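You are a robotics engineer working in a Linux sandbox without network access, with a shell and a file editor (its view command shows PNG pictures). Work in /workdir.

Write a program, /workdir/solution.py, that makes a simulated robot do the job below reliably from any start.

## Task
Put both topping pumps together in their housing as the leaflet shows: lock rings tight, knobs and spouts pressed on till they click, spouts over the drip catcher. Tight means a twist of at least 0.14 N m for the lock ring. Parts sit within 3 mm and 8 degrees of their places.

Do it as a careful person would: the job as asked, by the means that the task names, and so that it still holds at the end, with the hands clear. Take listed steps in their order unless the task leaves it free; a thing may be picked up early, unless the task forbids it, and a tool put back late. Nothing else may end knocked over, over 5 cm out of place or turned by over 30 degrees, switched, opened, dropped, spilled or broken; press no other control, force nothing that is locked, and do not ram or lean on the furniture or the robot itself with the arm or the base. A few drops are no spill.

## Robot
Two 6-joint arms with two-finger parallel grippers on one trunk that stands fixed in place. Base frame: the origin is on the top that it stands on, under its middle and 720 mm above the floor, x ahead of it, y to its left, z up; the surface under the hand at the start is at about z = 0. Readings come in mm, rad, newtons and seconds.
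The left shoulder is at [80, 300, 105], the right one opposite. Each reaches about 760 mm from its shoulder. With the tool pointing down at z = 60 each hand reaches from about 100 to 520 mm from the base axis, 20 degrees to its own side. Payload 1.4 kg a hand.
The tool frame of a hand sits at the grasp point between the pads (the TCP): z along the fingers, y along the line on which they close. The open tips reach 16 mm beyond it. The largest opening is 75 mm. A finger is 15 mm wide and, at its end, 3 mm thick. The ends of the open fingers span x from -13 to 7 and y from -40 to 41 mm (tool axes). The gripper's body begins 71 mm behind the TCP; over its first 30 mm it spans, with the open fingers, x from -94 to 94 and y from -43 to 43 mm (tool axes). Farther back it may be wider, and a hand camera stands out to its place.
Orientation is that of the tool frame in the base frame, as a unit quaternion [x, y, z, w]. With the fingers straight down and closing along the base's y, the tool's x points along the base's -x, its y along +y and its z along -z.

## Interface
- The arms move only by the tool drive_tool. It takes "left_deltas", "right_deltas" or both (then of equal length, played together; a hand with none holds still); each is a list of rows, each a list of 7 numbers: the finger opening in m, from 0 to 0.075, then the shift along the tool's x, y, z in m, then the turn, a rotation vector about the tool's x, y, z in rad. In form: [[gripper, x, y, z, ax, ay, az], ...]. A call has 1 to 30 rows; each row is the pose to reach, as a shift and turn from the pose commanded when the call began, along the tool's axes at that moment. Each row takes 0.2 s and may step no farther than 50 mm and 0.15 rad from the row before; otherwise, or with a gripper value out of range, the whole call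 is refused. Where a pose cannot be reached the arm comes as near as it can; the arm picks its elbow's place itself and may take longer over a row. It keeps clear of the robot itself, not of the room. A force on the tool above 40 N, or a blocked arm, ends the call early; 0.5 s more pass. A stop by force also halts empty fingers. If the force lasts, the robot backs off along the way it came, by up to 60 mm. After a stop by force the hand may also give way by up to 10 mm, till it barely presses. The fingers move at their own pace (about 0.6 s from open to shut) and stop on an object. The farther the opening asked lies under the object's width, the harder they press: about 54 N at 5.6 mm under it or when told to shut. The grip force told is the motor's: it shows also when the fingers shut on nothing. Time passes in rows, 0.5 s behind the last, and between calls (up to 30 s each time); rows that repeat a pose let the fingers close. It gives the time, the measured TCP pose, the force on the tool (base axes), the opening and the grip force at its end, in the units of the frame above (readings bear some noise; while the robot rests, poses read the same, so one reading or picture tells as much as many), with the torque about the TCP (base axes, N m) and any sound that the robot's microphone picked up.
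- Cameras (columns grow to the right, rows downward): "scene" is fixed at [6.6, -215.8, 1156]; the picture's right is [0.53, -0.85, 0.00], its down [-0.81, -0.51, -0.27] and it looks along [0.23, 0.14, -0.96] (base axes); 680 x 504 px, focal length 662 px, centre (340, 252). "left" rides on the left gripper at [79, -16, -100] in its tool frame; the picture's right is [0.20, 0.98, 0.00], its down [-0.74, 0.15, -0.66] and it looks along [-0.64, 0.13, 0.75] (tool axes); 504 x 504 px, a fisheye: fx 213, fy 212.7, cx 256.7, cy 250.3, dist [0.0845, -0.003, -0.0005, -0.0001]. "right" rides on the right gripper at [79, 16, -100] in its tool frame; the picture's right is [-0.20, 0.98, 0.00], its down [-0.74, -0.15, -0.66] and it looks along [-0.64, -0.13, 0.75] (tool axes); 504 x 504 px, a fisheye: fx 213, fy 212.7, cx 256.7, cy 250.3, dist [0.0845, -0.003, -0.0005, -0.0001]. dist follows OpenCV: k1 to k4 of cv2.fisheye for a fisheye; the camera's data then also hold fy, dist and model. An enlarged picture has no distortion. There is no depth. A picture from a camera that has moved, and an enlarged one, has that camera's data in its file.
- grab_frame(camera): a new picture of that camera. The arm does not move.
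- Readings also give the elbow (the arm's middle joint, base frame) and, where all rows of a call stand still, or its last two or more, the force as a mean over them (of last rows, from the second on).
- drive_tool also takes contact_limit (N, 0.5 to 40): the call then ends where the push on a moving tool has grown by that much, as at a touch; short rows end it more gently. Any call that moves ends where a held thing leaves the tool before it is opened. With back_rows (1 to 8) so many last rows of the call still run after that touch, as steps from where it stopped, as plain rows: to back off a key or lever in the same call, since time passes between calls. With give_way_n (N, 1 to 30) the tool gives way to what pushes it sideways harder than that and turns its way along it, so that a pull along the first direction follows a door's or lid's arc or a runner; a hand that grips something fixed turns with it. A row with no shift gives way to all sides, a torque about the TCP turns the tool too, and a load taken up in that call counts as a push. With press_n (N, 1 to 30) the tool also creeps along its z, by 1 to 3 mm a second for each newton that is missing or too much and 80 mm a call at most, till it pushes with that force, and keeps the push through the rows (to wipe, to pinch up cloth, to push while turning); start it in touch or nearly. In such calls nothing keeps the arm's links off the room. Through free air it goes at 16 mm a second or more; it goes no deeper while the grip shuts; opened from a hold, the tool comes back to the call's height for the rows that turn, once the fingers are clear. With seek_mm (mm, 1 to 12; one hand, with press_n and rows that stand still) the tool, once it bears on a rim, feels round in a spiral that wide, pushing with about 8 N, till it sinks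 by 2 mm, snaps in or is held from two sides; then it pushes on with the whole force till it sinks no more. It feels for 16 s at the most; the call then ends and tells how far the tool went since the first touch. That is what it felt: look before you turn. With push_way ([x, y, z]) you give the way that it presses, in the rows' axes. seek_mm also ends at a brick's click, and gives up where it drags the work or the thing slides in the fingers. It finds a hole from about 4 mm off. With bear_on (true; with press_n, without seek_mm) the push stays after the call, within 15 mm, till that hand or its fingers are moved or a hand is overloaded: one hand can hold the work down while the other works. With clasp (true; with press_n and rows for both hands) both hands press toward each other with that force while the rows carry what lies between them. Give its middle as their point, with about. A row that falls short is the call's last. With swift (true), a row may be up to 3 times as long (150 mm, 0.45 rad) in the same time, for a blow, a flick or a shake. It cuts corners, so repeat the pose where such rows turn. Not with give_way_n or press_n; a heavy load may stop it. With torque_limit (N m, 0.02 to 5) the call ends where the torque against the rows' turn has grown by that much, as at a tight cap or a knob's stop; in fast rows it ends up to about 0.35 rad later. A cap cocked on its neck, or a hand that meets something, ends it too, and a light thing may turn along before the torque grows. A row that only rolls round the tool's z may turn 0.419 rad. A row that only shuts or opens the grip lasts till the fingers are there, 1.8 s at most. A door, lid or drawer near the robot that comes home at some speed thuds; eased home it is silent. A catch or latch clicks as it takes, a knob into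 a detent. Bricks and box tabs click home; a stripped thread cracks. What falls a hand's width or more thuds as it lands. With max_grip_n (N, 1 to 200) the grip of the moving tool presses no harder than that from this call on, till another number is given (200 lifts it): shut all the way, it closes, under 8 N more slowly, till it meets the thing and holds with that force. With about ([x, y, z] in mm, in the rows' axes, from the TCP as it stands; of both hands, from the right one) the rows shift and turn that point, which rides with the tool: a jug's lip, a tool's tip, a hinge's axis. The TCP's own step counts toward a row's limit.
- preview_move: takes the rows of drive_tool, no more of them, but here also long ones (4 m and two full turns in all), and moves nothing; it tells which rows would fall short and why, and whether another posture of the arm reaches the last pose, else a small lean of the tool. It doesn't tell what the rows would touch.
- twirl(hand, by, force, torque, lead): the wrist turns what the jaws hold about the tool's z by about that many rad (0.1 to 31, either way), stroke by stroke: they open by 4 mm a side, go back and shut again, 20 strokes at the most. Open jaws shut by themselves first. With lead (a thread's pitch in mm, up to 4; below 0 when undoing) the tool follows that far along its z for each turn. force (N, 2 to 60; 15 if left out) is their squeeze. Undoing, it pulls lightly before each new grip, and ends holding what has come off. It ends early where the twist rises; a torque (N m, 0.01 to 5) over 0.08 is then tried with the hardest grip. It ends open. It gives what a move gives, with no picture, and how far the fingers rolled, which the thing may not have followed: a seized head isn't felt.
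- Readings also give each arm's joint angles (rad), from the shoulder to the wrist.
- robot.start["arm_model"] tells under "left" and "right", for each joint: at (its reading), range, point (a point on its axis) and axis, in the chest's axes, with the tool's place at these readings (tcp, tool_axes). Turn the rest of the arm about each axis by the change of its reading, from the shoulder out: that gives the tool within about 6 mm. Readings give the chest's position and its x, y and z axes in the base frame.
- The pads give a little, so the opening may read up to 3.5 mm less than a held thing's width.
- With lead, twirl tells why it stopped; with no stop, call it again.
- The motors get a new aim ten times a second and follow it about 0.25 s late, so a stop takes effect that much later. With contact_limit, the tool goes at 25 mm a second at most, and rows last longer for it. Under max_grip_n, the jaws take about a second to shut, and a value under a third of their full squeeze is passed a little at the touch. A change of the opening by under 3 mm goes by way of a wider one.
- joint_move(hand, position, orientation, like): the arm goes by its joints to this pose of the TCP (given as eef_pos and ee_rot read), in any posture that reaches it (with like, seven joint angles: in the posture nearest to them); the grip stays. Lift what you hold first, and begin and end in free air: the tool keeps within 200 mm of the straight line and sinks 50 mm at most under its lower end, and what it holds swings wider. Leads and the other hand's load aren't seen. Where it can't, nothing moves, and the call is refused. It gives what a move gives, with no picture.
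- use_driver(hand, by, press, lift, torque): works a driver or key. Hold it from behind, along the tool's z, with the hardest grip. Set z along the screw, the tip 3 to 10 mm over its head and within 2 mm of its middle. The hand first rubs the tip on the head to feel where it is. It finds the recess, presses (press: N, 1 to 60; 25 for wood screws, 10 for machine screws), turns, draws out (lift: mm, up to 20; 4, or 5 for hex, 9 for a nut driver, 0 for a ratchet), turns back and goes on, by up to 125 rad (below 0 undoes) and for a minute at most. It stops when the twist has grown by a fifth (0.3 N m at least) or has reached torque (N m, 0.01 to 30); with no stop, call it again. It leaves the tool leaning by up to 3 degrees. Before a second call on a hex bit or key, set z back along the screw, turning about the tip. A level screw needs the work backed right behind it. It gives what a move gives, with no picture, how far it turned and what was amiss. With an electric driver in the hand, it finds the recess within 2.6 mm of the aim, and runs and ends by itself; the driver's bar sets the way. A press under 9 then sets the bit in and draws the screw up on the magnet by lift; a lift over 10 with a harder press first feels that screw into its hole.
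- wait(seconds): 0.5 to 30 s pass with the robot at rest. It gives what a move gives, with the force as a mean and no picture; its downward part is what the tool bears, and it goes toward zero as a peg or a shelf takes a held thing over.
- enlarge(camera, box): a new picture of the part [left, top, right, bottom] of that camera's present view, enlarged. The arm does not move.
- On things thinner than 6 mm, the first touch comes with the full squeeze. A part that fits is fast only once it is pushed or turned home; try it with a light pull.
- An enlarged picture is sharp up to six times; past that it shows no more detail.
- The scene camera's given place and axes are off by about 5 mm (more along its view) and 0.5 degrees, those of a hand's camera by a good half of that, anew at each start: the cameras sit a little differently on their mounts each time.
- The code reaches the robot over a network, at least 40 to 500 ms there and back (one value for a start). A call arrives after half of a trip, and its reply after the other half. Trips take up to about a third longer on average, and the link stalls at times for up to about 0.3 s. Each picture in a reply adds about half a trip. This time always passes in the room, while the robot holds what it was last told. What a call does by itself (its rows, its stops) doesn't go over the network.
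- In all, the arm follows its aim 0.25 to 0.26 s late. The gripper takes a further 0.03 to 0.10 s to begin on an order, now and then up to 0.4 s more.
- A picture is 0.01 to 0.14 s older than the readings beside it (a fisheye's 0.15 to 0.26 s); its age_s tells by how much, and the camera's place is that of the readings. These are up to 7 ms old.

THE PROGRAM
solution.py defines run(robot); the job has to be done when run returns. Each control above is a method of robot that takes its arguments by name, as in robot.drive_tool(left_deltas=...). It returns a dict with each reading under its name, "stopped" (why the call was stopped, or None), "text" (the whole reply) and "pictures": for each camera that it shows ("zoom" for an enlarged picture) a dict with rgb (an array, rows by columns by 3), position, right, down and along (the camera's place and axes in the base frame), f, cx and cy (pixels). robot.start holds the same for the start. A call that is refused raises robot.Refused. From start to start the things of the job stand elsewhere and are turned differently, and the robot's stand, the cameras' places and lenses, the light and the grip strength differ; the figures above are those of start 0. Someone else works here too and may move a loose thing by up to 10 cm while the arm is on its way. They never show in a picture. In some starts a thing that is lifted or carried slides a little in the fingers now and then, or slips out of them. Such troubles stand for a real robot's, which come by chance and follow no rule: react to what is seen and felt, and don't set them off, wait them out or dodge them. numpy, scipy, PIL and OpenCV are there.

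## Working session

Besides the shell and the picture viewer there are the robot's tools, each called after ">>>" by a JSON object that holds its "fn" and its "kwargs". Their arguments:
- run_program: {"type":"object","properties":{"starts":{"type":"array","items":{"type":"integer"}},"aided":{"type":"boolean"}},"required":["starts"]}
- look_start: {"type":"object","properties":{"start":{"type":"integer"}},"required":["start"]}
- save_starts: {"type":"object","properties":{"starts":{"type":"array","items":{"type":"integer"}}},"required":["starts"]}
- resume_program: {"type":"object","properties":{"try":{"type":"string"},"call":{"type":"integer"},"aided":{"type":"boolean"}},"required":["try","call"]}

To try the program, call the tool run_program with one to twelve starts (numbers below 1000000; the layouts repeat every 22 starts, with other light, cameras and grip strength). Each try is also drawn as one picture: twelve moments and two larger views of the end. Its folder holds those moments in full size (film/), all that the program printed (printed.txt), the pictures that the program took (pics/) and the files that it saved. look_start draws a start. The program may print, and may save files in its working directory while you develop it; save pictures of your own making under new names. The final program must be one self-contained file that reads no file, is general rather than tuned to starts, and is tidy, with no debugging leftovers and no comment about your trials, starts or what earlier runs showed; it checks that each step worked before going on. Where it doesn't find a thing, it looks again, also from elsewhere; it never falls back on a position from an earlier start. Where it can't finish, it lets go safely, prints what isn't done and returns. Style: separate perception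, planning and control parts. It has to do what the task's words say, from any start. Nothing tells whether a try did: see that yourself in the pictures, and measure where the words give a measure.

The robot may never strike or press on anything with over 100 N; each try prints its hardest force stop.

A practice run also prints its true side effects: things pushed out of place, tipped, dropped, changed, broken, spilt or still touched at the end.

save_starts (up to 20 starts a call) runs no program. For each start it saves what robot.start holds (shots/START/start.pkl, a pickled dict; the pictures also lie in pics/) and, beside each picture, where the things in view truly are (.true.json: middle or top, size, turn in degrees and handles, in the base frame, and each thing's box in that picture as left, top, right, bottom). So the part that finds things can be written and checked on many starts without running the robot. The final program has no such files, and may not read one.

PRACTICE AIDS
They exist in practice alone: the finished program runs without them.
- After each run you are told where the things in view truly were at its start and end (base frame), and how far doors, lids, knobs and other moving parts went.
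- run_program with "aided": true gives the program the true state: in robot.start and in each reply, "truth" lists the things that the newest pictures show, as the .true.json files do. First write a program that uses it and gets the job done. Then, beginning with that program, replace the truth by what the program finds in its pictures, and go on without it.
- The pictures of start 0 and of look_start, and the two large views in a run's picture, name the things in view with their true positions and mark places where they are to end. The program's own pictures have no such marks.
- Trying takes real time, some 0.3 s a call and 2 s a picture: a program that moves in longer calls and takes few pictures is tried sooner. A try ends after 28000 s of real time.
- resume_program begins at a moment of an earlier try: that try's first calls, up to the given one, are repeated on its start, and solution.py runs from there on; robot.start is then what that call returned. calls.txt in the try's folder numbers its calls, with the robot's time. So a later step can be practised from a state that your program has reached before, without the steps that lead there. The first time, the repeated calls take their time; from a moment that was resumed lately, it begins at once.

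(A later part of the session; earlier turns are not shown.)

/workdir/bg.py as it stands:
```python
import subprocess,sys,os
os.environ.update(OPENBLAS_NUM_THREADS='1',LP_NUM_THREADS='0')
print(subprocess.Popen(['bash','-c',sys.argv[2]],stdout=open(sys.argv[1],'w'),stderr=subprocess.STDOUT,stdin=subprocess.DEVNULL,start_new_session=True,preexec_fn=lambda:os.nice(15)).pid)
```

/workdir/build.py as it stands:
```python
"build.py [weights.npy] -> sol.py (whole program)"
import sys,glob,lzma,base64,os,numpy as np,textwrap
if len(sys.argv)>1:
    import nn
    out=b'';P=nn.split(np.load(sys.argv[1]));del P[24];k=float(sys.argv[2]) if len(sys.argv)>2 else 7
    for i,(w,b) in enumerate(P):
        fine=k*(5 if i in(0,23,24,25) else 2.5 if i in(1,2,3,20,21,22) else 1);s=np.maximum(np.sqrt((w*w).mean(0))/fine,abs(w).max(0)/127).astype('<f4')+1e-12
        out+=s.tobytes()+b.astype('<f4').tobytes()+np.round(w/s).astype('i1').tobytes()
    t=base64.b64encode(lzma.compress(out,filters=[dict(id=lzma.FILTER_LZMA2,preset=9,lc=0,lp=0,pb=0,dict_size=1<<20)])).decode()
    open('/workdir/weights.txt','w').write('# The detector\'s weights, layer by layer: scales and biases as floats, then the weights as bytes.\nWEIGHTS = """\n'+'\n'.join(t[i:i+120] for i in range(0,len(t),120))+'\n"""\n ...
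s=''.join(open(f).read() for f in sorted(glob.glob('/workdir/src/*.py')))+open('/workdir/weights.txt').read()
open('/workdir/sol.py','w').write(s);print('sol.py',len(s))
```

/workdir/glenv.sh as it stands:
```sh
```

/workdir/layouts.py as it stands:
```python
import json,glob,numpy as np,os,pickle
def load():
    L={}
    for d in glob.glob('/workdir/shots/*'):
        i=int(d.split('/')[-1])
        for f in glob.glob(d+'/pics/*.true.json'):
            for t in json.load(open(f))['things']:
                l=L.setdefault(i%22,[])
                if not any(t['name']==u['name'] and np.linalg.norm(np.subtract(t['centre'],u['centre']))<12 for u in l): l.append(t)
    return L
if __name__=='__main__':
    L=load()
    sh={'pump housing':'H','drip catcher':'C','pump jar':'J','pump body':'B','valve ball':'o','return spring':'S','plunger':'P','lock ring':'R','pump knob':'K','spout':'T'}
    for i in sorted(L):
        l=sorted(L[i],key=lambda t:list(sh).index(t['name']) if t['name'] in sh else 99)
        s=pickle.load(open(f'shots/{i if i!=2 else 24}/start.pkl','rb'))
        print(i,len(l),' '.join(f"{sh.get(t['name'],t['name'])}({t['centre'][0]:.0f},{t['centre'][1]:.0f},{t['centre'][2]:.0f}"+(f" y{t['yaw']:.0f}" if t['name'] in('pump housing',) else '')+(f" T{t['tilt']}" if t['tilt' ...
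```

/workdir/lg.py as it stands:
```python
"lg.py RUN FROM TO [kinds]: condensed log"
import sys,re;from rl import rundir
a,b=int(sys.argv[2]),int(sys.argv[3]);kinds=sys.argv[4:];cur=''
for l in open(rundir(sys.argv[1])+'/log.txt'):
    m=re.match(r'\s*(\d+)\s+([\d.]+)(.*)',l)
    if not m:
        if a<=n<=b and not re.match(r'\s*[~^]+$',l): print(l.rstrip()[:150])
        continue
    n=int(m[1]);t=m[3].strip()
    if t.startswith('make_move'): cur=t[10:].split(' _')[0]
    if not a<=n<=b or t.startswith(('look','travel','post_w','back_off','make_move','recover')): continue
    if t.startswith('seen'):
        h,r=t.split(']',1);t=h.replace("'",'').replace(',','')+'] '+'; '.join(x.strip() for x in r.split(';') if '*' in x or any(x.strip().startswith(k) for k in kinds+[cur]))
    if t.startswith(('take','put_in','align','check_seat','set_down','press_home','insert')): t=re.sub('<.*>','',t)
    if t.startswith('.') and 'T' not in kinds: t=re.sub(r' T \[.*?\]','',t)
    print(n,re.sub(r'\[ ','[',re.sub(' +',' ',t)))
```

```bash
cd /workdir; cat label.py; cat t_goal.py; cat t_plan.py; python3 layouts.py | head -30 | cut -c1-260
```

```text
"label.py RUN:START... [-v]: labels the real pictures of aided harness runs -> data/rRUN.pkl   (. ./glenv.sh first)"
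from rl import *
import synth,sol,glr,kin
from synth import MESH,KP,CLS,PG,loc,WK
from OpenGL.GL import *
from sol import carry,inv,norm,unit,SHAPES,lean
from harness import NAME
KIND={'left board':'blue','right board':'teal','brown knob':'brown','red knob':'red'};N=640;TG=glr.Target(N,N,3);rng=np.random.default_rng(0)
for k in('blue','teal'): MESH[k]=[glr.Mesh(synth.models.build(k),synth.MATS)]
det=sol.Detector()
def check(v,truth):
    "per thing: 1 good, 0 wrong, None unknown"
    P={}
    for i,(k,T,h,f) in enumerate(v['things']):
        m=carry(T,SHAPES[k].middle[None])[0];c=[u for u in truth if u['name']==NAME.get(k)]
        if c:
            u=min(c,key=lambda u:norm(u['centre']-m))
            if norm(u['centre']-m)<60 or len(c)==2: P[i]=(m,np.array(u['centre']),u)
    ok=[None]*len(v['things'])
    if len(P)<4: return ok,[]
    a,b=[np.array([p[k] for p in P.values()]) for k in(0,1)];A=np.c_[(b-b.mean(0))/300,np.ones(len(b))];w=np.ones(len(a))
    for k in range(10):
        G=np.linalg.solve(A.T@(w[:,None]*A)+np.diag([.02,.02,.3,1e-6]),A.T@(w[:,None]*(a-b)));e=norm(a-b-A@G,axis=1);w=1/(1+(e/max(1.5,20*.6**k))**2)
    for (i,(m,c,u)),e in zip(P.items(),e):
        k,T=v['things'][i][:2];d=np.degrees(lean(T));dt=0 if k=='ball' else min(abs(d-u['tilt']),abs(180-d-u['tilt']) if k=='spring' else 999)
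        ok[i]=int(e<(3.5 if k=='spout' else 2.6) and dt<(3 if SHAPES[k].radius>40 and k!='spout' else 6))
    return ok,[u for u in truth if all(u is not p[2] or not ok[i] for i,p in P.items())]
def labels(p,v,ok,cams,stray):
    O=[(KIND.get(k,k),T) for k,T,h,f in v['things']];ok=list(ok)
    for h,(q,w) in v['tools'].items():
        F=cams[h].links(q);G=v['pose']@inv(v['mount']) if h==v['cam'] else F[-1]
        O+=[('palm',G),('finger',G@synth.tr(0,w/2,0)),('finger',G@np.diag([1.,-1,1,1])@synth.tr(0,w/2,0)),('l4',F[3]),('l3',F[2]),('l2',F[1]),('base',synth.tr(60,kin.BASE[h][1],0))]+[('cam'+h,G)]*(h!=v['cam'])
        ok+=[int(h==v['cam'])]*(len(O)-len(ok))
    O.append(('mast',np.eye(4)));H,W=p['rgb'].shape[:2];R=sol.rays_of(p,np.array([[W/2,H/2],[0,0],[W,0],[0,H],[W,H]]));a=min(np.arccos((R[1:]@R[0]).min()),1.1)
    C=v['pose']@inv(sol.levelling(R[0]));fp=N/2/np.tan(a);Ci=inv(C);TG.use();glUseProgram(PG);glUniformMatrix4fv(loc(PG,'VP'),1,True,(glr.proj(fp,N/2,N/2,N,N)@Ci).astype('f4'))
    for i,(k,T) in enumerate(O): glUniformMatrix4fv(loc(PG,'M'),1,True,T.astype('f4'));glUniform1f(loc(PG,'id'),i+1);MESH[k][0].draw()
    ids=TG.read(0)[...,3];D=TG.read(1)[...,3];L=[]
    for i,(k,T) in enumerate(O):
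        for name,pt,rho in KP.get(k,[]):
            P=carry(T,np.array([pt],float));Xc=carry(inv(v['pose']),P)[0];X=carry(Ci,P)[0];uo=sol.pixels_of(p,Xc)
            if X[2]<25 or (uo<-30).any() or (uo>[W+30,H+30]).any(): continue
            sc=(norm(Xc)+Xc[2])/2/p['f'];up=fp*X[:2]/X[2]+(N-1)/2;s=X[2]/fp;a,b=np.clip(up-rho/s*1.5,0,N).astype(int),np.clip(up+rho/s*1.5+2,0,N).astype(int);y,x=np.nonzero(ids[a[1]:b[1],a[0]:b[0]]==i+1);y+=a[1];x+=a[0];z=D[y,x]
            vis=(((x-(N-1)/2)*z/fp-X[0])**2+((y-(N-1)/2)*z/fp-X[1])**2+(z-X[2])**2<rho*rho).sum()*s*s*unit(X)[2]/(np.pi*rho*rho)
            if not ok[i] or not sol.in_picture(p['raw'],Xc,1): L.append((CLS.index(name),*uo,sc,-int(min(7,1+5/sc)),0))
            elif vis>.025 and sc<5: L.append((CLS.index(name),*uo,sc,vis>.09 and sc<2.8,WK[k]*(1+2*(i<len(v['things']) and bool(v['things'][i][2] or v['things'][i][3])))))
            elif sc<5: L.append((CLS.index(name),*uo,sc,0,0))
    lost={k for k,s in SHAPES.items() if sum(t[0]==k for t in v['things'])<s.count}|{k for k in NAME for u in stray if u['name']==NAME[k]}
    return np.float32(L).reshape(-1,6),{c for k in lost for c in SHAPES[k].mark_ids}
for run in [a for a in sys.argv[1:] if a[0]!='-']:
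    import harness
    d=rundir(run);C=calls(run);V=[v for v in stream(d+'/views.pkl') if v['call'] in C];cams=harness.load(max(glob.glob(d+'/ck*.pkl'),key=os.path.getmtime)).world.cameras;out=[];S={}
    for v in V:
        raw=pic(run,C[v['call']]);v['ok'],v['stray']=check(v,C[v['call']][3].get('truth') or []);seen=sol.placed(sol.View(0,'',raw,det,None,None).seen,v['pose']);v['fit']=0
        for k,T,h,f in v['things']:
            i,j,ag=sol.best_pairs(carry(T,SHAPES[k].marks),SHAPES[k].mark_ids,seen,1.5);S.setdefault(k,[]).append((*carry(T,SHAPES[k].marks).ravel(),ag@seen['trust'][j]));v['fit']+=ag@seen['trust'][j]
    S={k:np.array(s) for k,s in S.items()}
    for v in V:
        if v['fit']<2.5: continue
        for i,(k,T,h,f) in enumerate(v['things']):
            if v['ok'][i] is None: s=S[k];s=np.sort(s[abs(s[:,:-1]-carry(T,SHAPES[k].marks).ravel()).max(1)<2.5,-1])[-3:];v['ok'][i]=int(s.sum()>min(1.1*len(SHAPES[k].marks),5))
        raw=pic(run,C[v['call']]);p=dict(sol.unstretched(raw),raw=raw);L,lost=labels(p,v,v['ok'],cams,v['stray']);w=L[:,5]*(L[:,4]>0)/np.maximum(L[:,3],.5)**2;hw=np.array(p['rgb'].shape[1::-1])
        for k in range(3):
            if w.sum()<.3 or hw.min()<240: break
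            c=np.clip(L[rng.choice(len(L),p=w/w.sum()),1:3]+rng.uniform(-60,60,2)-120,0,hw-240).astype(int);M=L[:,:5].copy();M[:,1:3]-=c;w=w*np.where((abs(M[:,1:3]-120)<100).all(1),.02,1)
            M=np.vstack([M[(abs(M[:,1:3]-120)<150).all(1)],np.float32([(c_,120,120,1,-60) for c_ in lost]).reshape(-1,5)]);out.append((np.ascontiguousarray(p['rgb'][c[1]:c[1]+240,c[0]:c[0]+240]),M))
    print(run,len(V),'views',len(out),'crops',int(sum((L[:,4]>0).sum() for _,L in out)),'labels',flush=True)
    if '-v' in sys.argv:
        from mont import mont
        mont([synth.draw(out[i][0],(lambda L:L[L[:,4]>0])(out[i][1]),1.5) for i in rng.permutation(len(out))[:12]],'/tmp/m.png',4)
    else: pickle.dump([(cv2.imencode('.jpg',im[...,::-1],[cv2.IMWRITE_JPEG_QUALITY,95,cv2.IMWRITE_JPEG_SAMPLING_FACTOR,cv2.IMWRITE_JPEG_SAMPLING_FACTOR_444])[1].tobytes(),L) for im,L in out],open(f'/workdir/data/r{os.path.basename(d)}.pkl','wb'))
"offline: which grasps reach the seats, for the housing poses of all layouts"
import os;os.environ['OPENBLAS_NUM_THREADS']='1'
import sys,glob,pickle,time,harness as H,sol;from sol import *
HS=[(303,-25,-90),(303,-125,-90),(303,175,-90),(253,-175,-90),(325,-212,-94),(305,-206,89),(303,-225,-90),(287,184,93),(319,-223,-10),(322,75,-90),(179,-133,-88),(306,-66,-96),(298,70,171),(382,55,-89),(389,-39,87),(388,-228,7),(303,25,-90)]
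def world_for(x,y,yaw,upto):
    w=World({h:rigid(np.array([[-.2*s,.98,0],[-.74,-.15*s,-.66],[-.64,-.13*s,.75]]).T,(79,16*s,-100)) for h,s in MIRROR.items()});h=Thing('housing',shift(x,y)@turn(Z,np.radians(yaw)))
    w.things=[h,Thing('leaflet',shift(565,y)@turn(Z,-PI/2))];F={}
    for st in STEPS:
        if st.kind==upto: break
        for s in st.sides: F[st.kind,s]=t=Thing(st.kind,F.get((st.base,s),h).pose@shift(s*st.seat[0],*st.seat[1:]),fitted=True);w.things.append(t)
    return w,F,st
if __name__=='__main__':
  for kind in sys.argv[1:]:
    G=grasps_for(kind);print(kind,len(G))
    for hs in HS:
        w,F,st=world_for(*hs,kind);out=[]
        for s in st.sides:
            P=F.get((st.base,s),w.things[0]).pose@shift(s*st.seat[0],st.seat[1],st.seat[2]+st.drop)
            for h in HANDS:
                c,_=Space(w,h).access(P@alike(kind),G,st.stops[0]-st.drop,27);ok=np.isfinite(c);gz=G['pose'][:,X,Z]
                out.append(f"{h[0]}{ok.sum():4d} {c.min():4.1f}"+(f" ({(ok&(gz>.5)).sum():3d},{(ok&(gz<-.5)).sum():3d})" if kind=='spout' else ''))
        print(f'{str(hs):18}',' | '.join(out))
"offline: whole job with a fake robot from a survey checkpoint"
import os;os.environ['OPENBLAS_NUM_THREADS']='1'
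import sys,glob,pickle,time,harness as H,sol;from sol import *
class Fake:
    class Refused(Exception): pass
    n=0;t=0;truth=[]
def drive(s,rows,**o):
    s.reading=dict(s.reading)
    for h,q in rows.items():
        T=tool_pose(h,np.vstack([s.aim[h],q]));d=to_step(inv(T[:-1])@T[1:]);assert norm(d[:,:3],axis=1).max()<50 and norm(d[:,3:],axis=1).max()<.15
        s.aim[h]=q[-1];s.reading[h+'_joint angles']=np.insert(mirrored(h,q[-1])+[0,0,0,0,PI/2,0],2,0);s.reading[h+'_width']=s.opening[h] or s.w
    H.W.n+=1;H.W.t+=.8+.2*len(q)
Rig.drive=drive;Assembly.look=lambda *a,**k:[];sol.support_for=lambda *a:9;Assembly.survey=lambda s:None
tk=Assembly.take
def take(s,m): s.rig.w=m.grasp['width'];tk(s,m)
Assembly.take=take
def down(s,m): s.reach(m.hand,m.give)
Assembly.press_home=down;Assembly.search=lambda *a:False
H.CFG={};H.checkpoint=lambda j:None;H.VF=open('/dev/null','wb');H.dump_view=lambda *a:None;H.instrument();Assembly.PATIENCE=4
for run in sys.argv[1:]:
    H.W=Fake();H.W.start=pickle.load(open(f'runs/{run}/calls.pkl','rb'))[3];H.LOG=open(f'/tmp/plan_{run}.txt','w')
    job=H.JOB=H.load(min(glob.glob(f'runs/{run}/ck*'),key=os.path.getmtime));t0=time.process_time();out=[]
    for step in STEPS:
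        n=H.W.t
        try:
            while job.open_sides(step): job.fit_one(step)
            out.append(f'{step.kind} {H.W.t-n:.0f}')
        except Setback as e:
            out.append(f'{step.kind} FAIL({len(job.world.all(step.kind))})')
            if job.held: job.held.hand=None
            for side in job.open_sides(step):
                t=Thing(step.kind,shift(z=-step.drop)@job.place(step,side).pose,fitted=True);job.world.things.append(t);job.world.memory=job.world.memory.extended([t]);job.fitted[step.kind,side]=t
    print(run,f'cpu {time.process_time()-t0:.0f} t {H.W.t:.0f}',', '.join(out),flush=True)
0 16 H(303,-25,41 y-90) C(252,-493,10) J(433,378,55 T5) J(418,-366,58) B(371,237,65) B(387,-208,65) o(266,233,16) o(512,-180,8) S(464,7,35) S(92,26,35) P(280,187,50) P(282,-207,50) R(70,130,9) R(181,-359,14 T12) K(453,70,13) T(184,233,9 T78) | [398. 296. 126.]
1 17 H(303,-125,41 y-90) C(468,-621,10) J(470,224,58) J(441,-456,58) B(462,37,65) B(408,-324,64 T7) o(132,-314,8) S(88,-77,35) S(355,-540,35) P(242,108,50) P(70,-414,42) R(140,92,9) R(179,-555,9) K(317,206,22 T4) K(42,-168,13) T(302,314,8 T96) T(138,-150,8 T96
2 16 H(303,175,41 y-90) C(385,-253,10) J(380,571,55 T5) J(406,-132,58) B(413,372,65) B(413,-22,65) o(105,484,8) o(245,-173,16) S(503,573,35) S(471,79,11 T90) P(134,363,42) P(147,306,42) R(294,321,17) K(116,588,13) K(211,-6,21) T(311,545,8 T96) | [188. 626. 111
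3 16 H(253,-175,41 y-90) C(185,-627,10) J(316,143,58) J(363,-472,58) B(363,22,65) B(363,-372,65) o(311,241,8) o(375,-558,8) S(115,-58,35) S(403,-619,35) P(396,-157,42) P(250,-365,50) R(403,-62,13 T11) R(-13,-153,9) K(213,-38,21) T(161,179,11 T98) | [398. 297. 
4 16 H(325,-212,41 y-94) C(364,-765,10) J(384,79,58) J(583,-566,50) B(413,-28,65) B(413,-422,65) o(66,-161,8) S(350,169,35) S(242,-398,43) P(84,-48,42) P(374,-485,50) R(90,54,9) R(375,-665,9) K(402,176,13) K(475,-342,13) T(200,76,17 T126) | [398. 297. 103.] [ 
5 17 H(305,-206,41 y89) C(391,-673,10) J(420,149,56 T6) J(413,-522,58) B(458,-193,57) B(413,-422,65) o(136,121,8) o(143,-297,8) S(182,171,35) S(393,-332,35) P(127,54,42) P(287,-524,50) R(279,1,17) R(324,-350,15 T15) K(374,-4,21) K(143,-484,13) T(278,176,8 T96)
6 16 H(303,-225,41 y-90) C(222,-738,10) J(413,72,58) J(474,-551,58) B(413,-28,65) B(413,-422,65) o(304,-13,16) o(341,-557,16) S(145,-102,35) S(350,-617,35) P(93,-27,42) P(145,-381,42) R(347,189,9) R(259,-459,17) K(454,-178,13) T(221,59,14 T90) | [396. 297. 114
7 16 H(287,184,41 y93) C(516,-274,10) J(334,592,50) J(518,-116,55 T5) B(270,355,65) B(387,-27,65) o(524,529,8) o(434,243,8) S(375,491,43) S(247,39,43) P(99,191,42) P(189,-229,42) R(116,470,9) R(349,-150,17) K(230,580,13 T180) T(195,603,8 T96) | [394. 297. 112.
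8 16 H(319,-223,41 y-10) C(322,-735,10) J(497,101,56 T17) J(496,-542,56 T6) B(381,-22,65) B(413,-422,65) o(145,135,8) o(6,-463,8) S(264,184,35) S(105,-88,35) P(514,-73,36 T49) P(69,-638,42) R(330,182,9) R(180,-486,14 T12) K(298,-42,21) T(255,91,16 T96) | [398.
9 16 H(303,-225,41 y-90) C(278,-652,10) J(413,72,58) J(413,-522,58) B(346,190,57) B(373,-413,65) o(442,-130,8) o(158,-378,8) S(243,82,43) S(18,-465,35) P(465,204,42) P(485,-619,42) R(384,-12,17) R(59,-125,9) K(532,108,13) T(133,-75,8 T96) | [397. 297. 114.] [ 
10 17 H(322,75,41 y-90) C(324,-409,10) J(450,396,58) J(522,-277,55 T6) B(421,264,65 T4) B(334,-129,65) o(307,473,8) o(189,-80,8) S(305,267,43) S(87,-55,35) P(224,466,42) P(479,-59,42) R(152,426,9) R(145,98,9) K(158,284,13) K(47,-167,13) T(280,379,16 T96) | [39
11 16 H(303,-125,41 y-90) C(317,-628,10) J(372,223,58) J(387,-460,58) B(517,261,57) B(542,-435,57) o(65,-99,8) o(144,-25,8) S(453,-122,35) S(384,-286,43) P(287,68,50) P(126,-290,9 T96) R(450,-43,9) R(448,-195,9) K(103,83,13) T(381,73,16 T96) | [399. 297. 123.]
12 17 H(179,-133,41 y-88) C(269,-582,10) J(361,239,57 T8) J(523,-484,54 T10) B(383,76,65) B(394,-328,65) o(556,227,8) o(408,-142,8) S(322,-149,35) S(163,150,11 T90) P(142,215,9 T96) P(441,-478,50) R(120,112,9) R(382,-435,17) K(324,-40,13) K(354,-214,13) T(431,
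13 16 H(306,-66,41 y-96) C(140,-557,10) J(446,294,55 T13) J(401,-426,58) B(-17,140,57) B(363,-272,65) o(318,-211,16) S(90,46,35) S(299,-389,43) P(283,155,50) P(132,-65,42) R(343,91,17) R(245,-303,17) K(255,400,13) K(295,-466,13) T(251,307,12 T98) | [398. 297. 
14 18 H(298,70,41 y171) C(172,-400,10) J(233,494,50) J(531,-242,50) B(413,272,65) B(413,-122,65) o(149,210,8) o(450,148,8) S(447,46,35) S(145,71,35) P(295,304,50) P(455,-3,42) R(489,376,14 T14) R(296,-102,17) K(126,424,13) K(353,-266,21) T(246,336,16 T96) T(14
15 16 H(382,55,41 y-89) C(281,-330,10) J(372,464,56 T6) J(451,-229,58) B(254,281,65) B(413,-122,65) o(238,219,16) o(120,227,8) S(270,433,43) S(65,-132,35) P(229,110,42) P(124,-40,42) R(577,410,9) R(273,-204,17) K(452,192,13) T(165,467,9 T85) | [397. 297. 128.]
16 16 H(303,-225,41 y-90) C(400,-673,10) J(497,124,56 T7) J(517,-508,54 T6) B(513,-2,36 T55) B(393,-410,65) o(333,-558,16) S(145,59,35) S(52,-488,35) P(198,175,42) P(242,-629,42) R(314,191,9) R(124,-529,9) K(109,-4,13) K(234,-458,21) T(330,78,16 T96) | [397. 2
17 16 H(389,-39,41 y87) C(359,-503,10) J(471,353,56 T6) J(412,-323,58) B(427,173,65) B(413,-222,65) o(314,288,16) S(-12,242,35) S(61,-171,35) P(343,383,42) P(89,-83,42) R(236,0,9) R(296,-202,17) K(373,318,21) K(222,-556,13) T(217,357,13 T90) | [399. 297. 118.]
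18 16 H(302,-232,41 y-90) C(386,-720,10) J(465,152,56 T16) J(507,-527,55 T6) B(453,-10,65) B(69,-595,26 T80) o(129,75,8) o(393,-450,16) S(456,-177,35) S(-8,-519,11 T90) P(333,114,50) P(156,-386,42) R(367,25,17) R(455,-234,9) K(438,-123,13) T(273,66,16 T96) | [
19 16 H(388,-228,41 y7) C(306,-726,10) J(413,72,58) J(386,-577,58) B(384,191,57) B(413,-422,65) o(85,-432,8) S(133,149,35) S(196,-230,35) P(209,-137,42) P(601,-553,42) R(250,197,9) R(33,-461,9) K(136,29,13 T180) K(158,-545,13) T(449,-36,18 T18) | [398. 297. 12
20 16 H(303,25,41 y-90) C(247,-415,10) J(435,413,55 T6) J(495,-339,56 T7) B(413,222,65) B(424,-131,65) o(138,113,8) o(569,-244,8) S(209,421,35) S(467,13,35) P(362,315,50) P(23,-144,42) R(311,489,9) R(195,-119,14 T14) K(253,289,21) T(298,161,14 T98) | [398. 297
21 16 H(317,169,41 y-89) C(375,-314,10) J(377,537,58 T8) J(452,-149,58) B(413,372,65) B(418,-27,65) o(119,88,8) o(62,180,8) S(451,270,11 T90) S(68,110,35) P(238,567,42) P(344,-113,50) R(129,521,9) R(260,-175,17) K(277,337,21) T(239,401,16 T96) | [396. 297. 110
```

```bash
cd /workdir; sed -i "s/if v\['call'\] in C\]/if v['call'] in C and C[v['call']][1]!='start' and v['call']<int(os.environ.get('UPTO',1e9))]/" label.py; python3 build.py ema.npy; (. ./glenv.sh; python3 bg.py label.log 'python3 label.py 014:10 016:53 016:55 016:64; UPTO=550 python3 label.py 016:58'); grep -h "seek_mm" runs/016_*/log.txt | sed 's/.*push_way[^}]*}//' | cut -c1-330
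```

```text
sol.py 491923
6288
 [ 350.  -276.   148.6] F [-0.6 -0.5  6.7] T [-0.12, 0.13, 0.04] w 45.4  the right tool went since the first touch: [-0.9, -1.1, -0.7]
 [ 351.6 -281.5  149.9] F [-0.8 -0.1  3.5] T [-0.1, 0.3, 0.03] w 44.8  the right tool went since the first touch: [-0.9, -4.2, -3.5]
 [ 349.4 -180.1  158.5] F [-0.5  0.2  6.6] T [0.02, 0.09, -0.01] w 46.0  the right tool went since the first touch: [0.7, -2.7, -4.8]
 [244.   31.5 153.4] F [ 0.1 -0.6  5.5] T [-0.03, 0.01, -0.02] w 45.6 stopped in row 1 (left hand): it sank and bears again, or is held from two sides; the commanded pose is now the measured one the left tool went since the first touch: [1.7, -2.3, -6.6] | stopped in row 1 (left hand): it sank and bears again, or is held from tw
 [244.9  32.  153.1] F [-0.2 -0.3  5.9] T [-0.04, 0.02, 0.01] w 45.6 stopped in row 1 (left hand): it sank and bears again, or is held from two sides; the commanded pose is now the measured one the left tool went since the first touch: [2.4, -3.1, -6.5] | stopped in row 1 (left hand): it sank and bears again, or is held from two
 [244.5  32.1 152.7] F [-0.3  0.1  5.7] T [0.01, -0.01, -0.05] w 45.6 stopped in row 1 (left hand): it sank and bears again, or is held from two sides; the commanded pose is now the measured one the left tool went since the first touch: [2.4, -2.4, -7.0] | stopped in row 1 (left hand): it sank and bears again, or is held from tw
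 [243.4  32.9 152.4] F [0.2 0.  6. ] T [-0.02, -0.04, 0.04] w 45.6 stopped in row 1 (left hand): it sank and bears again, or is held from two sides; the commanded pose is now the measured one the left tool went since the first touch: [0.8, -2.8, -6.9] | stopped in row 1 (left hand): it sank and bears again, or is held from two s
 [243.1  33.5 151.2] F [-0.1 -0.1  6.1] T [-0.06, -0.07, 0.0] w 45.6 stopped in row 1 (left hand): it sank and bears again, or is held from two sides; the commanded pose is now the measured one the left tool went since the first touch: [2.8, -2.9, -8.2] | stopped in row 1 (left hand): it sank and bears again, or is held from two
 [350.5 -34.2 153.1] F [-0.4 -0.3  6.8] T [-0.01, 0.11, -0.04] w 45.8  the right tool went since the first touch: [0.8, -1.6, 0.1]
 [349.4 -35.9 150.9] F [0.2 0.  6.5] T [-0.22, 0.12, 0.01] w 45.1  the right tool went since the first touch: [1.5, -2.7, -0.3]
 [347.1 -30.4 153.8] F [-0.1 -0.2  6.1] T [0.04, -0.03, -0.04] w 45.1 stopped in row 1 (right hand): it sank and bears again, or is held from two sides; the commanded pose is now the measured one the right tool went since the first touch: [2.2, 1.5, -6.2] | stopped in row 1 (right hand): it sank and bears again, or is held from 
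```

```bash
cd /workdir; grep -n "left the tool" runs/01[3-6]_*/log.txt | cut -c1-380; grep -n "torque_limit" runs/016_start58/log.txt | cut -c1-250 | head -24
```

```text
runs/016_start53/log.txt:507: 383  594.9    . l 30  [113.   84.3  63.9] F [ 0.1 -0.7  1.1] T [0.03, 0.01, 0.0] w 0.2 stopped in row 2 (left hand): the held thing left the tool; the commanded pose is now the measured one stopped in row 2 (left hand): the held thing left the tool; the commanded pose is now the measured one
runs/016_start53/log.txt:508: 383  594.9    SETBACK stopped in row 2 (left hand): the held thing left the tool; the commanded pose is now the measured one
runs/016_start53/log.txt:651: 481  723.0    . r 4  [269.9  92.7  79.6] F [ 0.6 -0.1  0.2] T [-0.01, 0.02, 0.03] w 0.0 stopped in row 4 (right hand): the held thing left the tool; the commanded pose is now the measured one stopped in row 4 (right hand): the held thing left the tool; the commanded pose is now the measured one
runs/016_start53/log.txt:652: 481  723.0    SETBACK stopped in row 4 (right hand): the held thing left the tool; the commanded pose is now the measured one
runs/016_start55/log.txt:705: 529  718.3   . r 30 {'torque_limit': 0.9} [ 365.5 -146.1  146.9] F [-0.1  0.4  0.5] T [0.07, -0.03, -0.04] w 0.1 stopped in row 19 (right hand): the held thing left the tool; the commanded pose is now the measured one stopped in row 19 (right hand): the held thing left the tool; the commanded pose is now the measured one
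runs/016_start55/log.txt:708: 531  720.5   SETBACK stopped in row 19 (right hand): the held thing left the tool; the commanded pose is now the measured one
runs/016_start55/log.txt:727:sol.Setback: stopped in row 19 (right hand): the held thing left the tool; the commanded pose is now the measured one
runs/016_start58/log.txt:773: 555  803.8    . r 25  [ 209.  -378.1   90.2] F [ 2.4 -0.7  1.3] T [0.0, -0.01, -0.03] w 16.4 stopped in row 5 (right hand): the held thing left the tool; the commanded pose is now the measured one stopped in row 5 (right hand): the held thing left the tool; the commanded pose is now the measured one
runs/016_start58/log.txt:774: 555  803.8    SETBACK stopped in row 5 (right hand): the held thing left the tool; the commanded pose is now the measured one
runs/016_start64/log.txt:481: 371  558.2   . r 30 {'torque_limit': 0.22} [368.4  -8.6 153.6] F [ 1.   1.6 -0.3] T [0.01, 0.0, -0.04] w 28.5 stopped in row 17 (right hand): the held thing left the tool; the commanded pose is now the measured one stopped in row 17 (right hand): the held thing left the tool; the commanded pose is now the measured one
runs/016_start64/log.txt:484: 373  561.5   SETBACK stopped in row 17 (right hand): the held thing left the tool; the commanded pose is now the measured one
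runs/016_start64/log.txt:499: 380  577.0   . r 30 {'torque_limit': 0.22} [375.8 -15.3 149.6] F [2.4 3.9 1.4] T [0.02, -0.08, -0.01] w 29.2 stopped in row 22 (right hand): the held thing left the tool; the commanded pose is now the measured one stopped in row 22 (right hand): the held thing left the tool; the commanded pose is now the measured one
runs/016_start64/log.txt:502: 382  579.6   SETBACK stopped in row 22 (right hand): the held thing left the tool; the commanded pose is now the measured one
runs/016_start64/log.txt:517: 389  597.9   . r 30 {'torque_limit': 0.22} [377.  -30.3 151.2] F [3.5 1.6 0.1] T [-0.09, -0.03, 0.04] w 18.4 stopped in row 30 (right hand): the held thing left the tool; the commanded pose is now the measured one stopped in row 30 (right hand): the held thing left the tool; the commanded pose is now the measured one
runs/016_start64/log.txt:520: 391  600.2   SETBACK stopped in row 30 (right hand): the held thing left the tool; the commanded pose is now the measured one
runs/016_start64/log.txt:548: 409  650.3   . r 30 {'torque_limit': 0.22} [377.  -10.6 156.5] F [3.6 2.7 0.4] T [0.0, 0.01, -0.02] w 3.8 stopped in row 21 (right hand): the held thing left the tool; the commanded pose is now the measured one stopped in row 21 (right hand): the held thing left the tool; the commanded pose is now the measured one
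runs/016_start64/log.txt:549: 410  651.1   . r 2  [378.7  -9.3 158.3] F [1.  0.3 0.2] T [0.01, -0.02, -0.02] w 0.0 stopped in row 1 (right hand): the held thing left the tool; the commanded pose is now the measured one stopped in row 1 (right hand): the held thing left the tool; the commanded pose is now the measured one
runs/016_start64/log.txt:551: 411  652.4   SETBACK stopped in row 21 (right hand): the held thing left the tool; the commanded pose is now the measured one
runs/016_start64/log.txt:564: 417  666.4   . r 30 {'torque_limit': 0.22} [372.8  -7.4 153.3] F [ 0.3 -0.8  0. ] T [0.08, 0.01, -0.02] w 14.8 stopped in row 18 (right hand): the held thing left the tool; the commanded pose is now the measured one stopped in row 18 (right hand): the held thing left the tool; the commanded pose is now the measured one
runs/016_start64/log.txt:567: 419  668.7   SETBACK stopped in row 18 (right hand): the held thing left the tool; the commanded pose is now the measured one
575: 435  560.9   . l 30 {'torque_limit': 0.22} [244.9  33.7 148.5] F [-1.3 -0.2  1.4] T [-0.03, -0.12, 0.03] w 46.2  
576: 436  562.9   . l 7 {'torque_limit': 0.22} [245.3  33.4 148.5] F [-0.8  0.6  0.9] T [-0.15, -0.13, 0.04] w 46.2  
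582: 441  583.3   . l 30 {'torque_limit': 0.22} [245.6  33.5 148. ] F [-0.1 -1.1  1.5] T [-0.03, -0.14, 0.0] w 46.5  
583: 442  585.4   . l 7 {'torque_limit': 0.22} [246.1  32.8 148. ] F [-1.5  1.5  0.1] T [-0.14, -0.13, 0.01] w 46.5  
589: 447  603.5   . l 30 {'torque_limit': 0.22} [245.3  33.5 147.4] F [-0.5  0.8  0.3] T [-0.04, -0.12, 0.08] w 46.0  
590: 448  605.5   . l 7 {'torque_limit': 0.22} [245.9  33.1 147.8] F [-0.4  0.4  0.7] T [-0.06, -0.12, 0.07] w 45.6  
596: 453  623.1   . l 30 {'torque_limit': 0.22} [245.5  33.3 149.1] F [-0.7  1.   0.4] T [-0.11, -0.11, 0.01] w 46.0  
597: 454  625.2   . l 7 {'torque_limit': 0.22} [245.9  32.7 148.8] F [-2.3  2.7  0.7] T [-0.24, -0.14, 0.0] w 46.0  
603: 459  639.6   . l 30 {'torque_limit': 0.22} [244.8  31.3 148.1] F [ 0.2  0.7 -1.3] T [0.0, 0.04, -0.06] w 46.2 stopped in row 15 (left hand): the torque grew by the amount asked; the commanded pose is now the measured one stopped in row 15 (left 
609: 464  648.2   . l 30 {'torque_limit': 0.22} [244.2  34.1 150.6] F [-1.1  1.3  0.9] T [0.06, 0.03, -0.15] w 46.6 stopped in row 4 (left hand): the torque grew by the amount asked; the commanded pose is now the measured one stopped in row 4 (left h
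935: 654  962.6   . l 30 {'torque_limit': 0.35} [243.1  35.2 145.7] F [ 0.7  1.1 -0.4] T [0.0, 0.07, 0.03] w 44.8 stopped in row 4 (left hand): the torque grew by the amount asked; the commanded pose is now the measured one stopped in row 4 (left han
952: 664  980.2   . l 30 {'torque_limit': 0.55} [241.7  34.6 144.8] F [-0.2  0.5 -0.1] T [-0.06, 0.08, 0.03] w 44.9 stopped in row 4 (left hand): the torque grew by the amount asked; the commanded pose is now the measured one stopped in row 4 (left h
969: 674  998.3   . l 30 {'torque_limit': 0.9} [241.8  34.7 144.1] F [-0.4  0.9  0.7] T [-0.05, -0.01, 0.03] w 45.0 stopped in row 4 (left hand): the torque grew by the amount asked; the commanded pose is now the measured one stopped in row 4 (left h
```

```bash
cd /workdir; python3 lg.py 016:64 345 385 body | cut -c1-230 | sed 's/; the commanded.*//'; cat rl.py | head -30
```

```text
345 . r 2 [348.3 -23.3 148.6] F [2.5 2.5 1.9] w 46.6
346 . r 1 [349. -23.6 147.9] F [0.5 0.8 0.8] w 57.9
346 stroke right .. 10
347 . r 21 [353. -27.1 151. ] F [-1.1 -1. -0.3] w 57.9
348 . r 1 {'max_grip_n': 10} [353.4 -26.5 150.3] F [-0.4 -0.1 -0.3] w 46.9
349 . r 30 {'torque_limit': 0.22} [348.3 -24.2 148.5] F [1.5 0.3 2.6] w 46.9
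350 . r 2 {'torque_limit': 0.22} [348.6 -24.1 148.4] F [-1.3 -0.7 1. ] w 46.9
351 . r 2 [348.6 -23.6 149. ] F [2.3 2.8 3.3] w 47.0
352 . r 1 [348.9 -24. 148.8] F [-0.2 0.1 0.6] w 57.7
352 stroke right .. 10
353 . r 21 [353.1 -26.9 150.7] F [-0.7 -1.1 -0.2] w 57.7
354 . r 1 {'max_grip_n': 10} [353.4 -26.1 150.2] F [0.4 0.3 0.5] w 46.5
355 . r 30 {'torque_limit': 0.22} [348.6 -24.4 148.2] F [-1.7 -1.8 0.3] w 46.5
356 . r 2 {'torque_limit': 0.22} [348.5 -24.2 148.3] F [-0.8 -1.4 0.5] w 46.5
357 . r 2 [348.7 -23.7 148.8] F [0.4 0.5 0.6] w 46.5
358 . r 1 [348.9 -24. 148.3] F [0.7 0.9 0.7] w 57.6
358 stroke right .. 10
359 . r 21 [352.8 -26.8 150.2] F [-1. 0.1 -0.3] w 57.6
360 . r 1 {'max_grip_n': 10} [353.3 -26.4 150.5] F [0.3 0.1 0.4] w 46.3
361 . r 30 {'torque_limit': 0.22} [345.7 -23.5 148.6] F [1.7 1.1 0.9] w 46.5 stopped in row 30 (right hand): the torque grew by the amount asked
362 . r 2 [345.8 -23.5 148.5] F [0.6 0.6 0.9] w 46.5
363 . r 1 [345.3 -24.2 147. ] F [1.1 1.4 1. ] w 58.6
363 stroke right .. 10
364 . r 20 [351.1 -25.6 151.9] F [2.9 1.7 0.9] w 58.6
365 . r 1 {'max_grip_n': 10} [352.6 -25.9 151.3] F [1. 0.6 0.8] w 46.7
366 . r 30 {'torque_limit': 0.22} [349.7 -26.3 148.2] F [0.5 1.1 -0.1] w 46.2 stopped in row 24 (right hand): the torque grew by the amount asked
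367 . r 2 [349.7 -26.3 148.1] F [0.6 0.2 -0.2] w 46.1
368 . r 1 [349.3 -26.8 146. ] F [1.1 1.1 0.4] w 58.2
368 stroke right .. 12.19911485751285
369 . r 16 [350.4 -26.9 151.3] F [-1.2 -0.8 -0.6] w 58.2
370 . r 1 {'max_grip_n': np.float64(12.19911485751285)} [351.9 -25.5 151.5] F [0.2 0.1 0.1] w 46.5
371 . r 30 {'torque_limit': 0.22} [368.4 -8.6 153.6] F [1. 1.6 -0.3] w 28.5 stopped in row 17 (right hand): the held thing left the tool
372 . r 2 [369.1 -6.4 155.6] F [0.7 0.9 0.1] w 8.4
373 . r 1 [365.2 -9.6 153.1] F [-0.5 -0.2 -0.4] w 58.4
373 SETBACK stopped in row 17 (right hand): the held thing left the tool
374 . r 6 [346.1 -32.5 197.5] F [0.4 1. -0.3] w 58.4
374 tighten 1
375 . r 4 [335. -44.6 200.6] F [0.6 0.6 -0.1] w 58.4
376 seen [r24] ring [-0.3 -0.1 6. ] 1/0; ring [-3.6 -8.8 -0.2] 0/0
377 . r 6 [349.6 -28.1 155.6] F [0.9 -0.4 0.1] w 58.4
377 stroke right .. 12.19911485751285
378 . r 12 [352.4 -26.7 151.3] F [-2.9 -2.9 -2.5] w 58.4
379 . r 1 {'max_grip_n': np.float64(12.19911485751285)} [352.6 -25.8 150.6] F [-1.2 -0.8 -0.1] w 46.3
380 . r 30 {'torque_limit': 0.22} [375.8 -15.3 149.6] F [2.4 3.9 1.4] w 29.2 stopped in row 22 (right hand): the held thing left the tool
381 . r 2 [376.9 -15.7 151.2] F [0.8 -0.4 -0.5] w 15.0
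382 . r 1 [371. -17.6 148.6] F [1.7 1.4 0.8] w 58.3
382 SETBACK stopped in row 22 (right hand): the held thing left the tool
383 . r 6 [341.3 -29.5 193.4] F [-0.7 0.1 -0.6] w 58.3
383 tighten 1
384 . r 7 [333. -44.3 203.8] F [-0.5 0.1 -0.5] w 58.3
385 seen [r23] ring [0.4 -0.1 5.7] 1/0; ring [-4.4 -10.3 -0.2] 0/0
"loading of harness runs"
import os;os.environ.setdefault('OPENBLAS_NUM_THREADS','1')
import pickle,glob,numpy as np,cv2,sys
from PIL import Image
def stream(f):
    f=open(f,'rb')
    while 1:
        try: yield pickle.load(f)
        except Exception: return
def rundir(run): return sorted(glob.glob(f'/workdir/runs/{run.replace(":","_start")}'))[-1]
def calls(run): return {c[0]:c for c in stream(rundir(run)+'/calls.pkl')}
def pic(run,c):
    k,p=list(c[3]['pictures'].items())[0];return dict(p,rgb=cv2.imdecode(np.frombuffer(p['rgb'],'u1'),1))
def draw(p,det,v=None,s=1.4,names=False):
    import sol
    V=sol.View(0,'',p,det,None,None);im=cv2.resize(p['rgb'],None,fx=s,fy=s,interpolation=cv2.INTER_CUBIC);P=lambda p:tuple(np.round(((p+.5)*s-.5)*16).astype(int).tolist())
    for d,x in zip(V.seen,sol.pixels_of(p,V.seen['ray'])):
        cv2.circle(im,P(x),22,(0,255,0) if d['trust']>.5 else(255,160,0),-1,cv2.LINE_AA,4)
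        if names: cv2.putText(im,str(d['mark']),tuple((x*s+2).astype(int).tolist()),0,.35,(255,0,0))
    for kind,pose,h,f in v['things'] if v else []:
        X=sol.carry(np.linalg.inv(v['pose'])@pose,sol.SHAPES[kind].marks)
        for x in sol.pixels_of(p,X[sol.in_picture(p,X)]): cv2.circle(im,P(x),64,(255,0,255),1,cv2.LINE_AA,4)
    return im
if __name__=='__main__':
    "rl.py RUN call... [-n names] [-p plain] [-s=scale]"
    import sol;from mont import mont
    run=sys.argv[1];C=calls(run);V={v['call']:v for v in stream(rundir(run)+'/views.pkl')};det=sol.Detector();N=[min(k for k in C if k>=int(a) and C[k][1] in('grab_frame','enlarge')) for a in sys.argv[2:] if a[0]!='-']
    s=([float(a[3:]) for a in sys.argv if a[:3]=='-s=']+[1.2])[0]
    ims=[cv2.resize(pic(run,C[n])['rgb'],None,fx=s,fy=s,interpolation=cv2.INTER_CUBIC) if '-p' in sys.argv else draw(pic(run,C[n]),det,V.get(n),s,'-n' in sys.argv) for n in N]
    mont(ims,'/tmp/m.png',min(len(ims),2 if len(ims)==4 else 3),labels=N)
```

```bash
cd /workdir; python3 lg.py 016:64 300 345 body | grep -v "^[0-9]* \. " | cut -c1-200 | sed 's/; the commanded.*//'; python3 rl.py 016:64 333 334 335 376 -p -s=1; ls runs/016_start64 runs/016_start64/film | head -40 | tr '\n' ' '
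```

```text
300 TRIAL wobble 1.5 z0 1.7 z1 1.7 xy [1.3 1. ]
301 after lift 13.6 lag [-0.7 1.4 -5.5 -0. 4.9 -0.1]
302 align 14.0
305 seen [s13 l19 r21] *ring [2.8 0.1 -0.6] 0/6; ring [-6.6 -38.1 14.5] 90/0
306 TRIAL seek 3 z0 2.0 z1 2.0 xy [2.3 -0.3]
307 after lift 15.3 lag [-1.5 5.1 -6.3 2.7 3.1 -1.5]
308 align 14.0
311 seen [s13 l19 r22] *ring [1.6 0.5 0.1] 1/6; ring [-6.9 -38.5 14.5] 90/0
312 TRIAL tilt 3 z0 2.7 z1 2.7 xy [2.2 1.4]
313 after lift 14.2 lag [-2.3 2.8 -7. 2.1 1.5 -1.4]
314 align 14.0
317 seen [s13 l18 r21] *ring [2.5 0.1 -0.4] 1/7; ring [-6.9 -38.7 14.5] 90/0
319 TRIAL wobble 3 z0 7.0 z1 2.0 xy [0.7 1.3]
320 after lift 12.4 lag [-1.3 -2.2 -4.9 1.1 1.2 -0.5]
321 insert 14.0 -1.5
321 align 14.0
324 seen [s13 l20 r20] *ring [3. 0.1 -0.3] 0/6; ring [-6.8 -38.5 14.5] 90/0
325 let_go ring
328 check_seat ring 
331 seen [s16 l23 r21] ring [-6.1 -38.8 14.5] 90/0
331 tighten 1
333 seen [r24] ring [-4.5 -12. -0.2] 0/0
334 stroke right .. 10
340 stroke right .. 10
runs/016_start64: calls.pkl calls.txt ck115.pkl ck142.pkl ck174.pkl ck331.pkl ck37.pkl ck374.pkl ck383.pkl ck392.pkl ck411.pkl ck58.pkl ck93.pkl film film.png log.txt pics printed.txt solution.py views.pkl  runs/016_start64/film: 00_0s.png 01_27s.png 02_71s.png 03_98s.png 04_125s.png 05_159s.png 06_212s.png 07_274s.png 08_357s.png 09_444s.png 10_558s.png 11_680s.png 
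```

View /tmp/m.png

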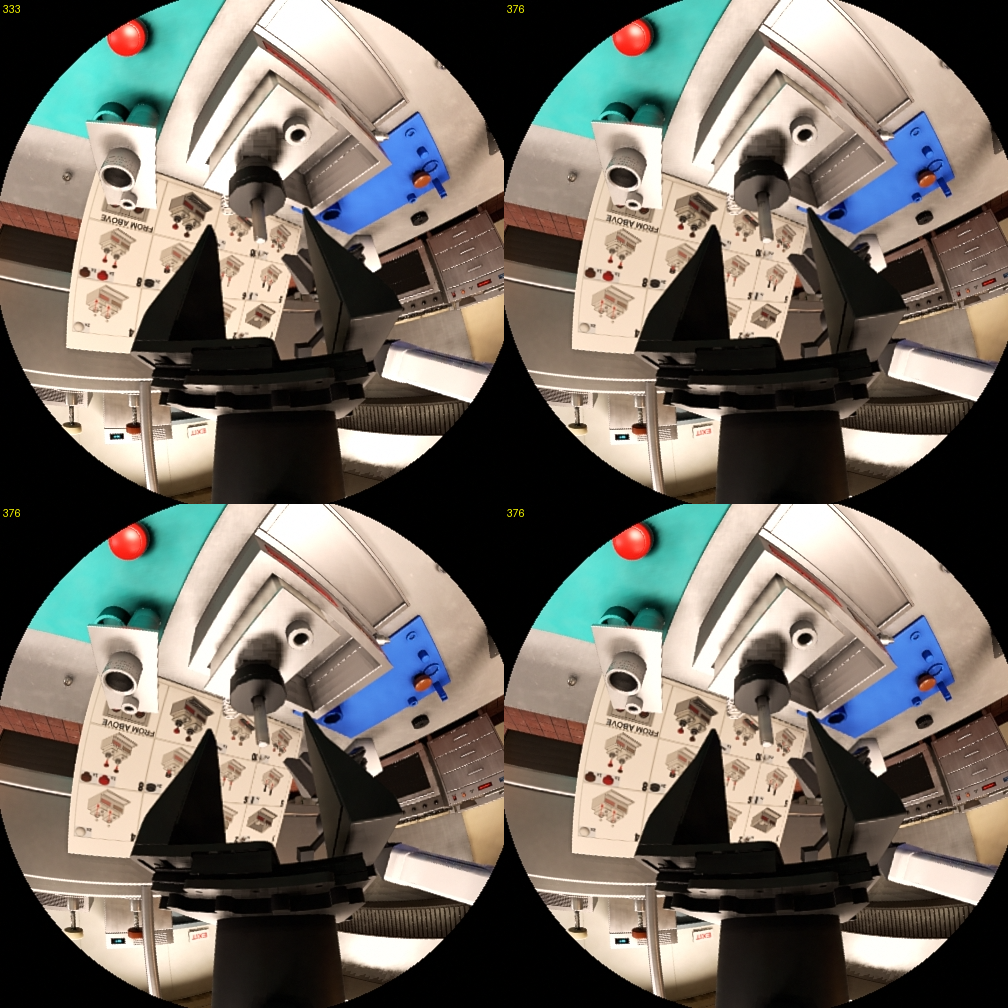

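```bash
cd /workdir; grep -n -A14 "def housing\|'housing'" models.py | head -50 | cut -c1-260; grep -n -A6 "'catcher'" models.py | cut -c1-260 | head -14; cat label.log
```

```text
49:    if base=='housing':
50-        add(loft([rr(-p.w,p.w,p.y0,p.y1,0),rr(-p.w,p.w,p.y0,p.y1,p.h),rr(-p.ix,p.ix,p.iy0,p.iy1,p.h),rr(-p.fx,p.fx,p.fy0,p.fy1,p.dz),rr(-p.fx,p.fx,p.fy0,p.fy1,p.fz)],1,1),'steel')
51-        add(box(-p.dx,p.dx,p.fy0,p.fy1,p.fz,p.dz),'steel')
52-        add(loft([rr(-p.w,p.w,p.ty,p.y0,0),rr(-p.w,p.w,p.ty,p.y0,p.lz),rr(-p.tx,p.tx,p.ty0,p.ty1,p.lz),rr(-p.tx+1,p.tx-1,p.ty0+.5,p.ty1-.5,p.tz)],1,1),'steel')
53-        add(box(p.lx0,p.lx1,p.y0-.3,p.y0,p.lz0,p.lz1),'redlabel');add(box(-p.lx1,-p.lx0,p.y0-.3,p.y0,p.lz0,p.lz1),'brownlabel')
54-        if not fit:
55-            add(loft([rr(-p.w-.05,p.w+.05,p.y0-.05,p.y1+.05,z) for z in (p.dz-.15,p.dz+.15)]),'seam')
56-            add(loft([rr(-p.w-.05,p.w+.05,p.ty-.05,p.y0,z) for z in (p.tz-.3,p.tz+.3)]),'seam')
57-    if base=='jar':
58-        add(loft([rr(-p.bx+1,p.bx-1,-p.by+1,p.by-1,0,p.r),rr(-p.bx,p.bx,-p.by,p.by,1.5,p.r),rr(-p.x,p.x,-p.y,p.y,p.h,p.r),rr(-p.x+p.t,p.x-p.t,-p.y+p.t,p.y-p.t,p.h,p.r*.6),rr(-p.bx+p.t,p.bx-p.t,-p.by+p.t,p.by-p.t,3,p.r*.6)],1,1),'white')
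59-    if base=='catcher':
60-        add(loft([rr(-p.bx,p.bx,-p.by,p.by,0,p.r),rr(-p.x,p.x,-p.y,p.y,p.h,p.r),rr(-p.x+p.t,p.x-p.t,-p.y+p.t,p.y-p.t,p.h,p.r*.6),rr(-p.bx+p.t,p.bx-p.t,-p.by+p.t,p.by-p.t,2,p.r*.6)],1,1),'black')
61-        for i in range(-4,5): add(box(i*p.pitch-1.2,i*p.pitch+1.2,-p.y+p.t,p.y-p.t,2,p.rz),'black')
62-    if base=='body':
63-        add(rev([(p.r-1.5,0),(p.r,1.5),(p.r,p.pz-p.pt)],(0,p.ny,0),caps=(1,0)),'steel')
59:    if base=='catcher':
60-        add(loft([rr(-p.bx,p.bx,-p.by,p.by,0,p.r),rr(-p.x,p.x,-p.y,p.y,p.h,p.r),rr(-p.x+p.t,p.x-p.t,-p.y+p.t,p.y-p.t,p.h,p.r*.6),rr(-p.bx+p.t,p.bx-p.t,-p.by+p.t,p.by-p.t,2,p.r*.6)],1,1),'black')
61-        for i in range(-4,5): add(box(i*p.pitch-1.2,i*p.pitch+1.2,-p.y+p.t,p.y-p.t,2,p.rz),'black')
62-    if base=='body':
63-        add(rev([(p.r-1.5,0),(p.r,1.5),(p.r,p.pz-p.pt)],(0,p.ny,0),caps=(1,0)),'steel')
64-        add(rev([(p.r+.01,p.pz-.001),(p.r,p.pz),(p.r,p.h-.4),(p.r-.4,p.h),(p.rc,p.h),(p.ri,p.h-2),(p.ri,6)],(0,p.ny,0),caps=(0,1)),'steel')
65-        add(rev([(p.sr+.01,p.pz-.001),(p.sr,p.pz),(p.sr,p.sh),(p.sc,p.sh),(p.si,p.sh-1.7),(p.si,p.pz+.05)],(0,p.sy,0),24,(0,1)),'steel')
014:10 131 views 342 crops 6024 labels
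016:53 244 views 701 crops 10344 labels
016:55 271 views 599 crops 9668 labels
016:64 181 views 511 crops 8825 labels
016:58 251 views 716 crops 12831 labels
```

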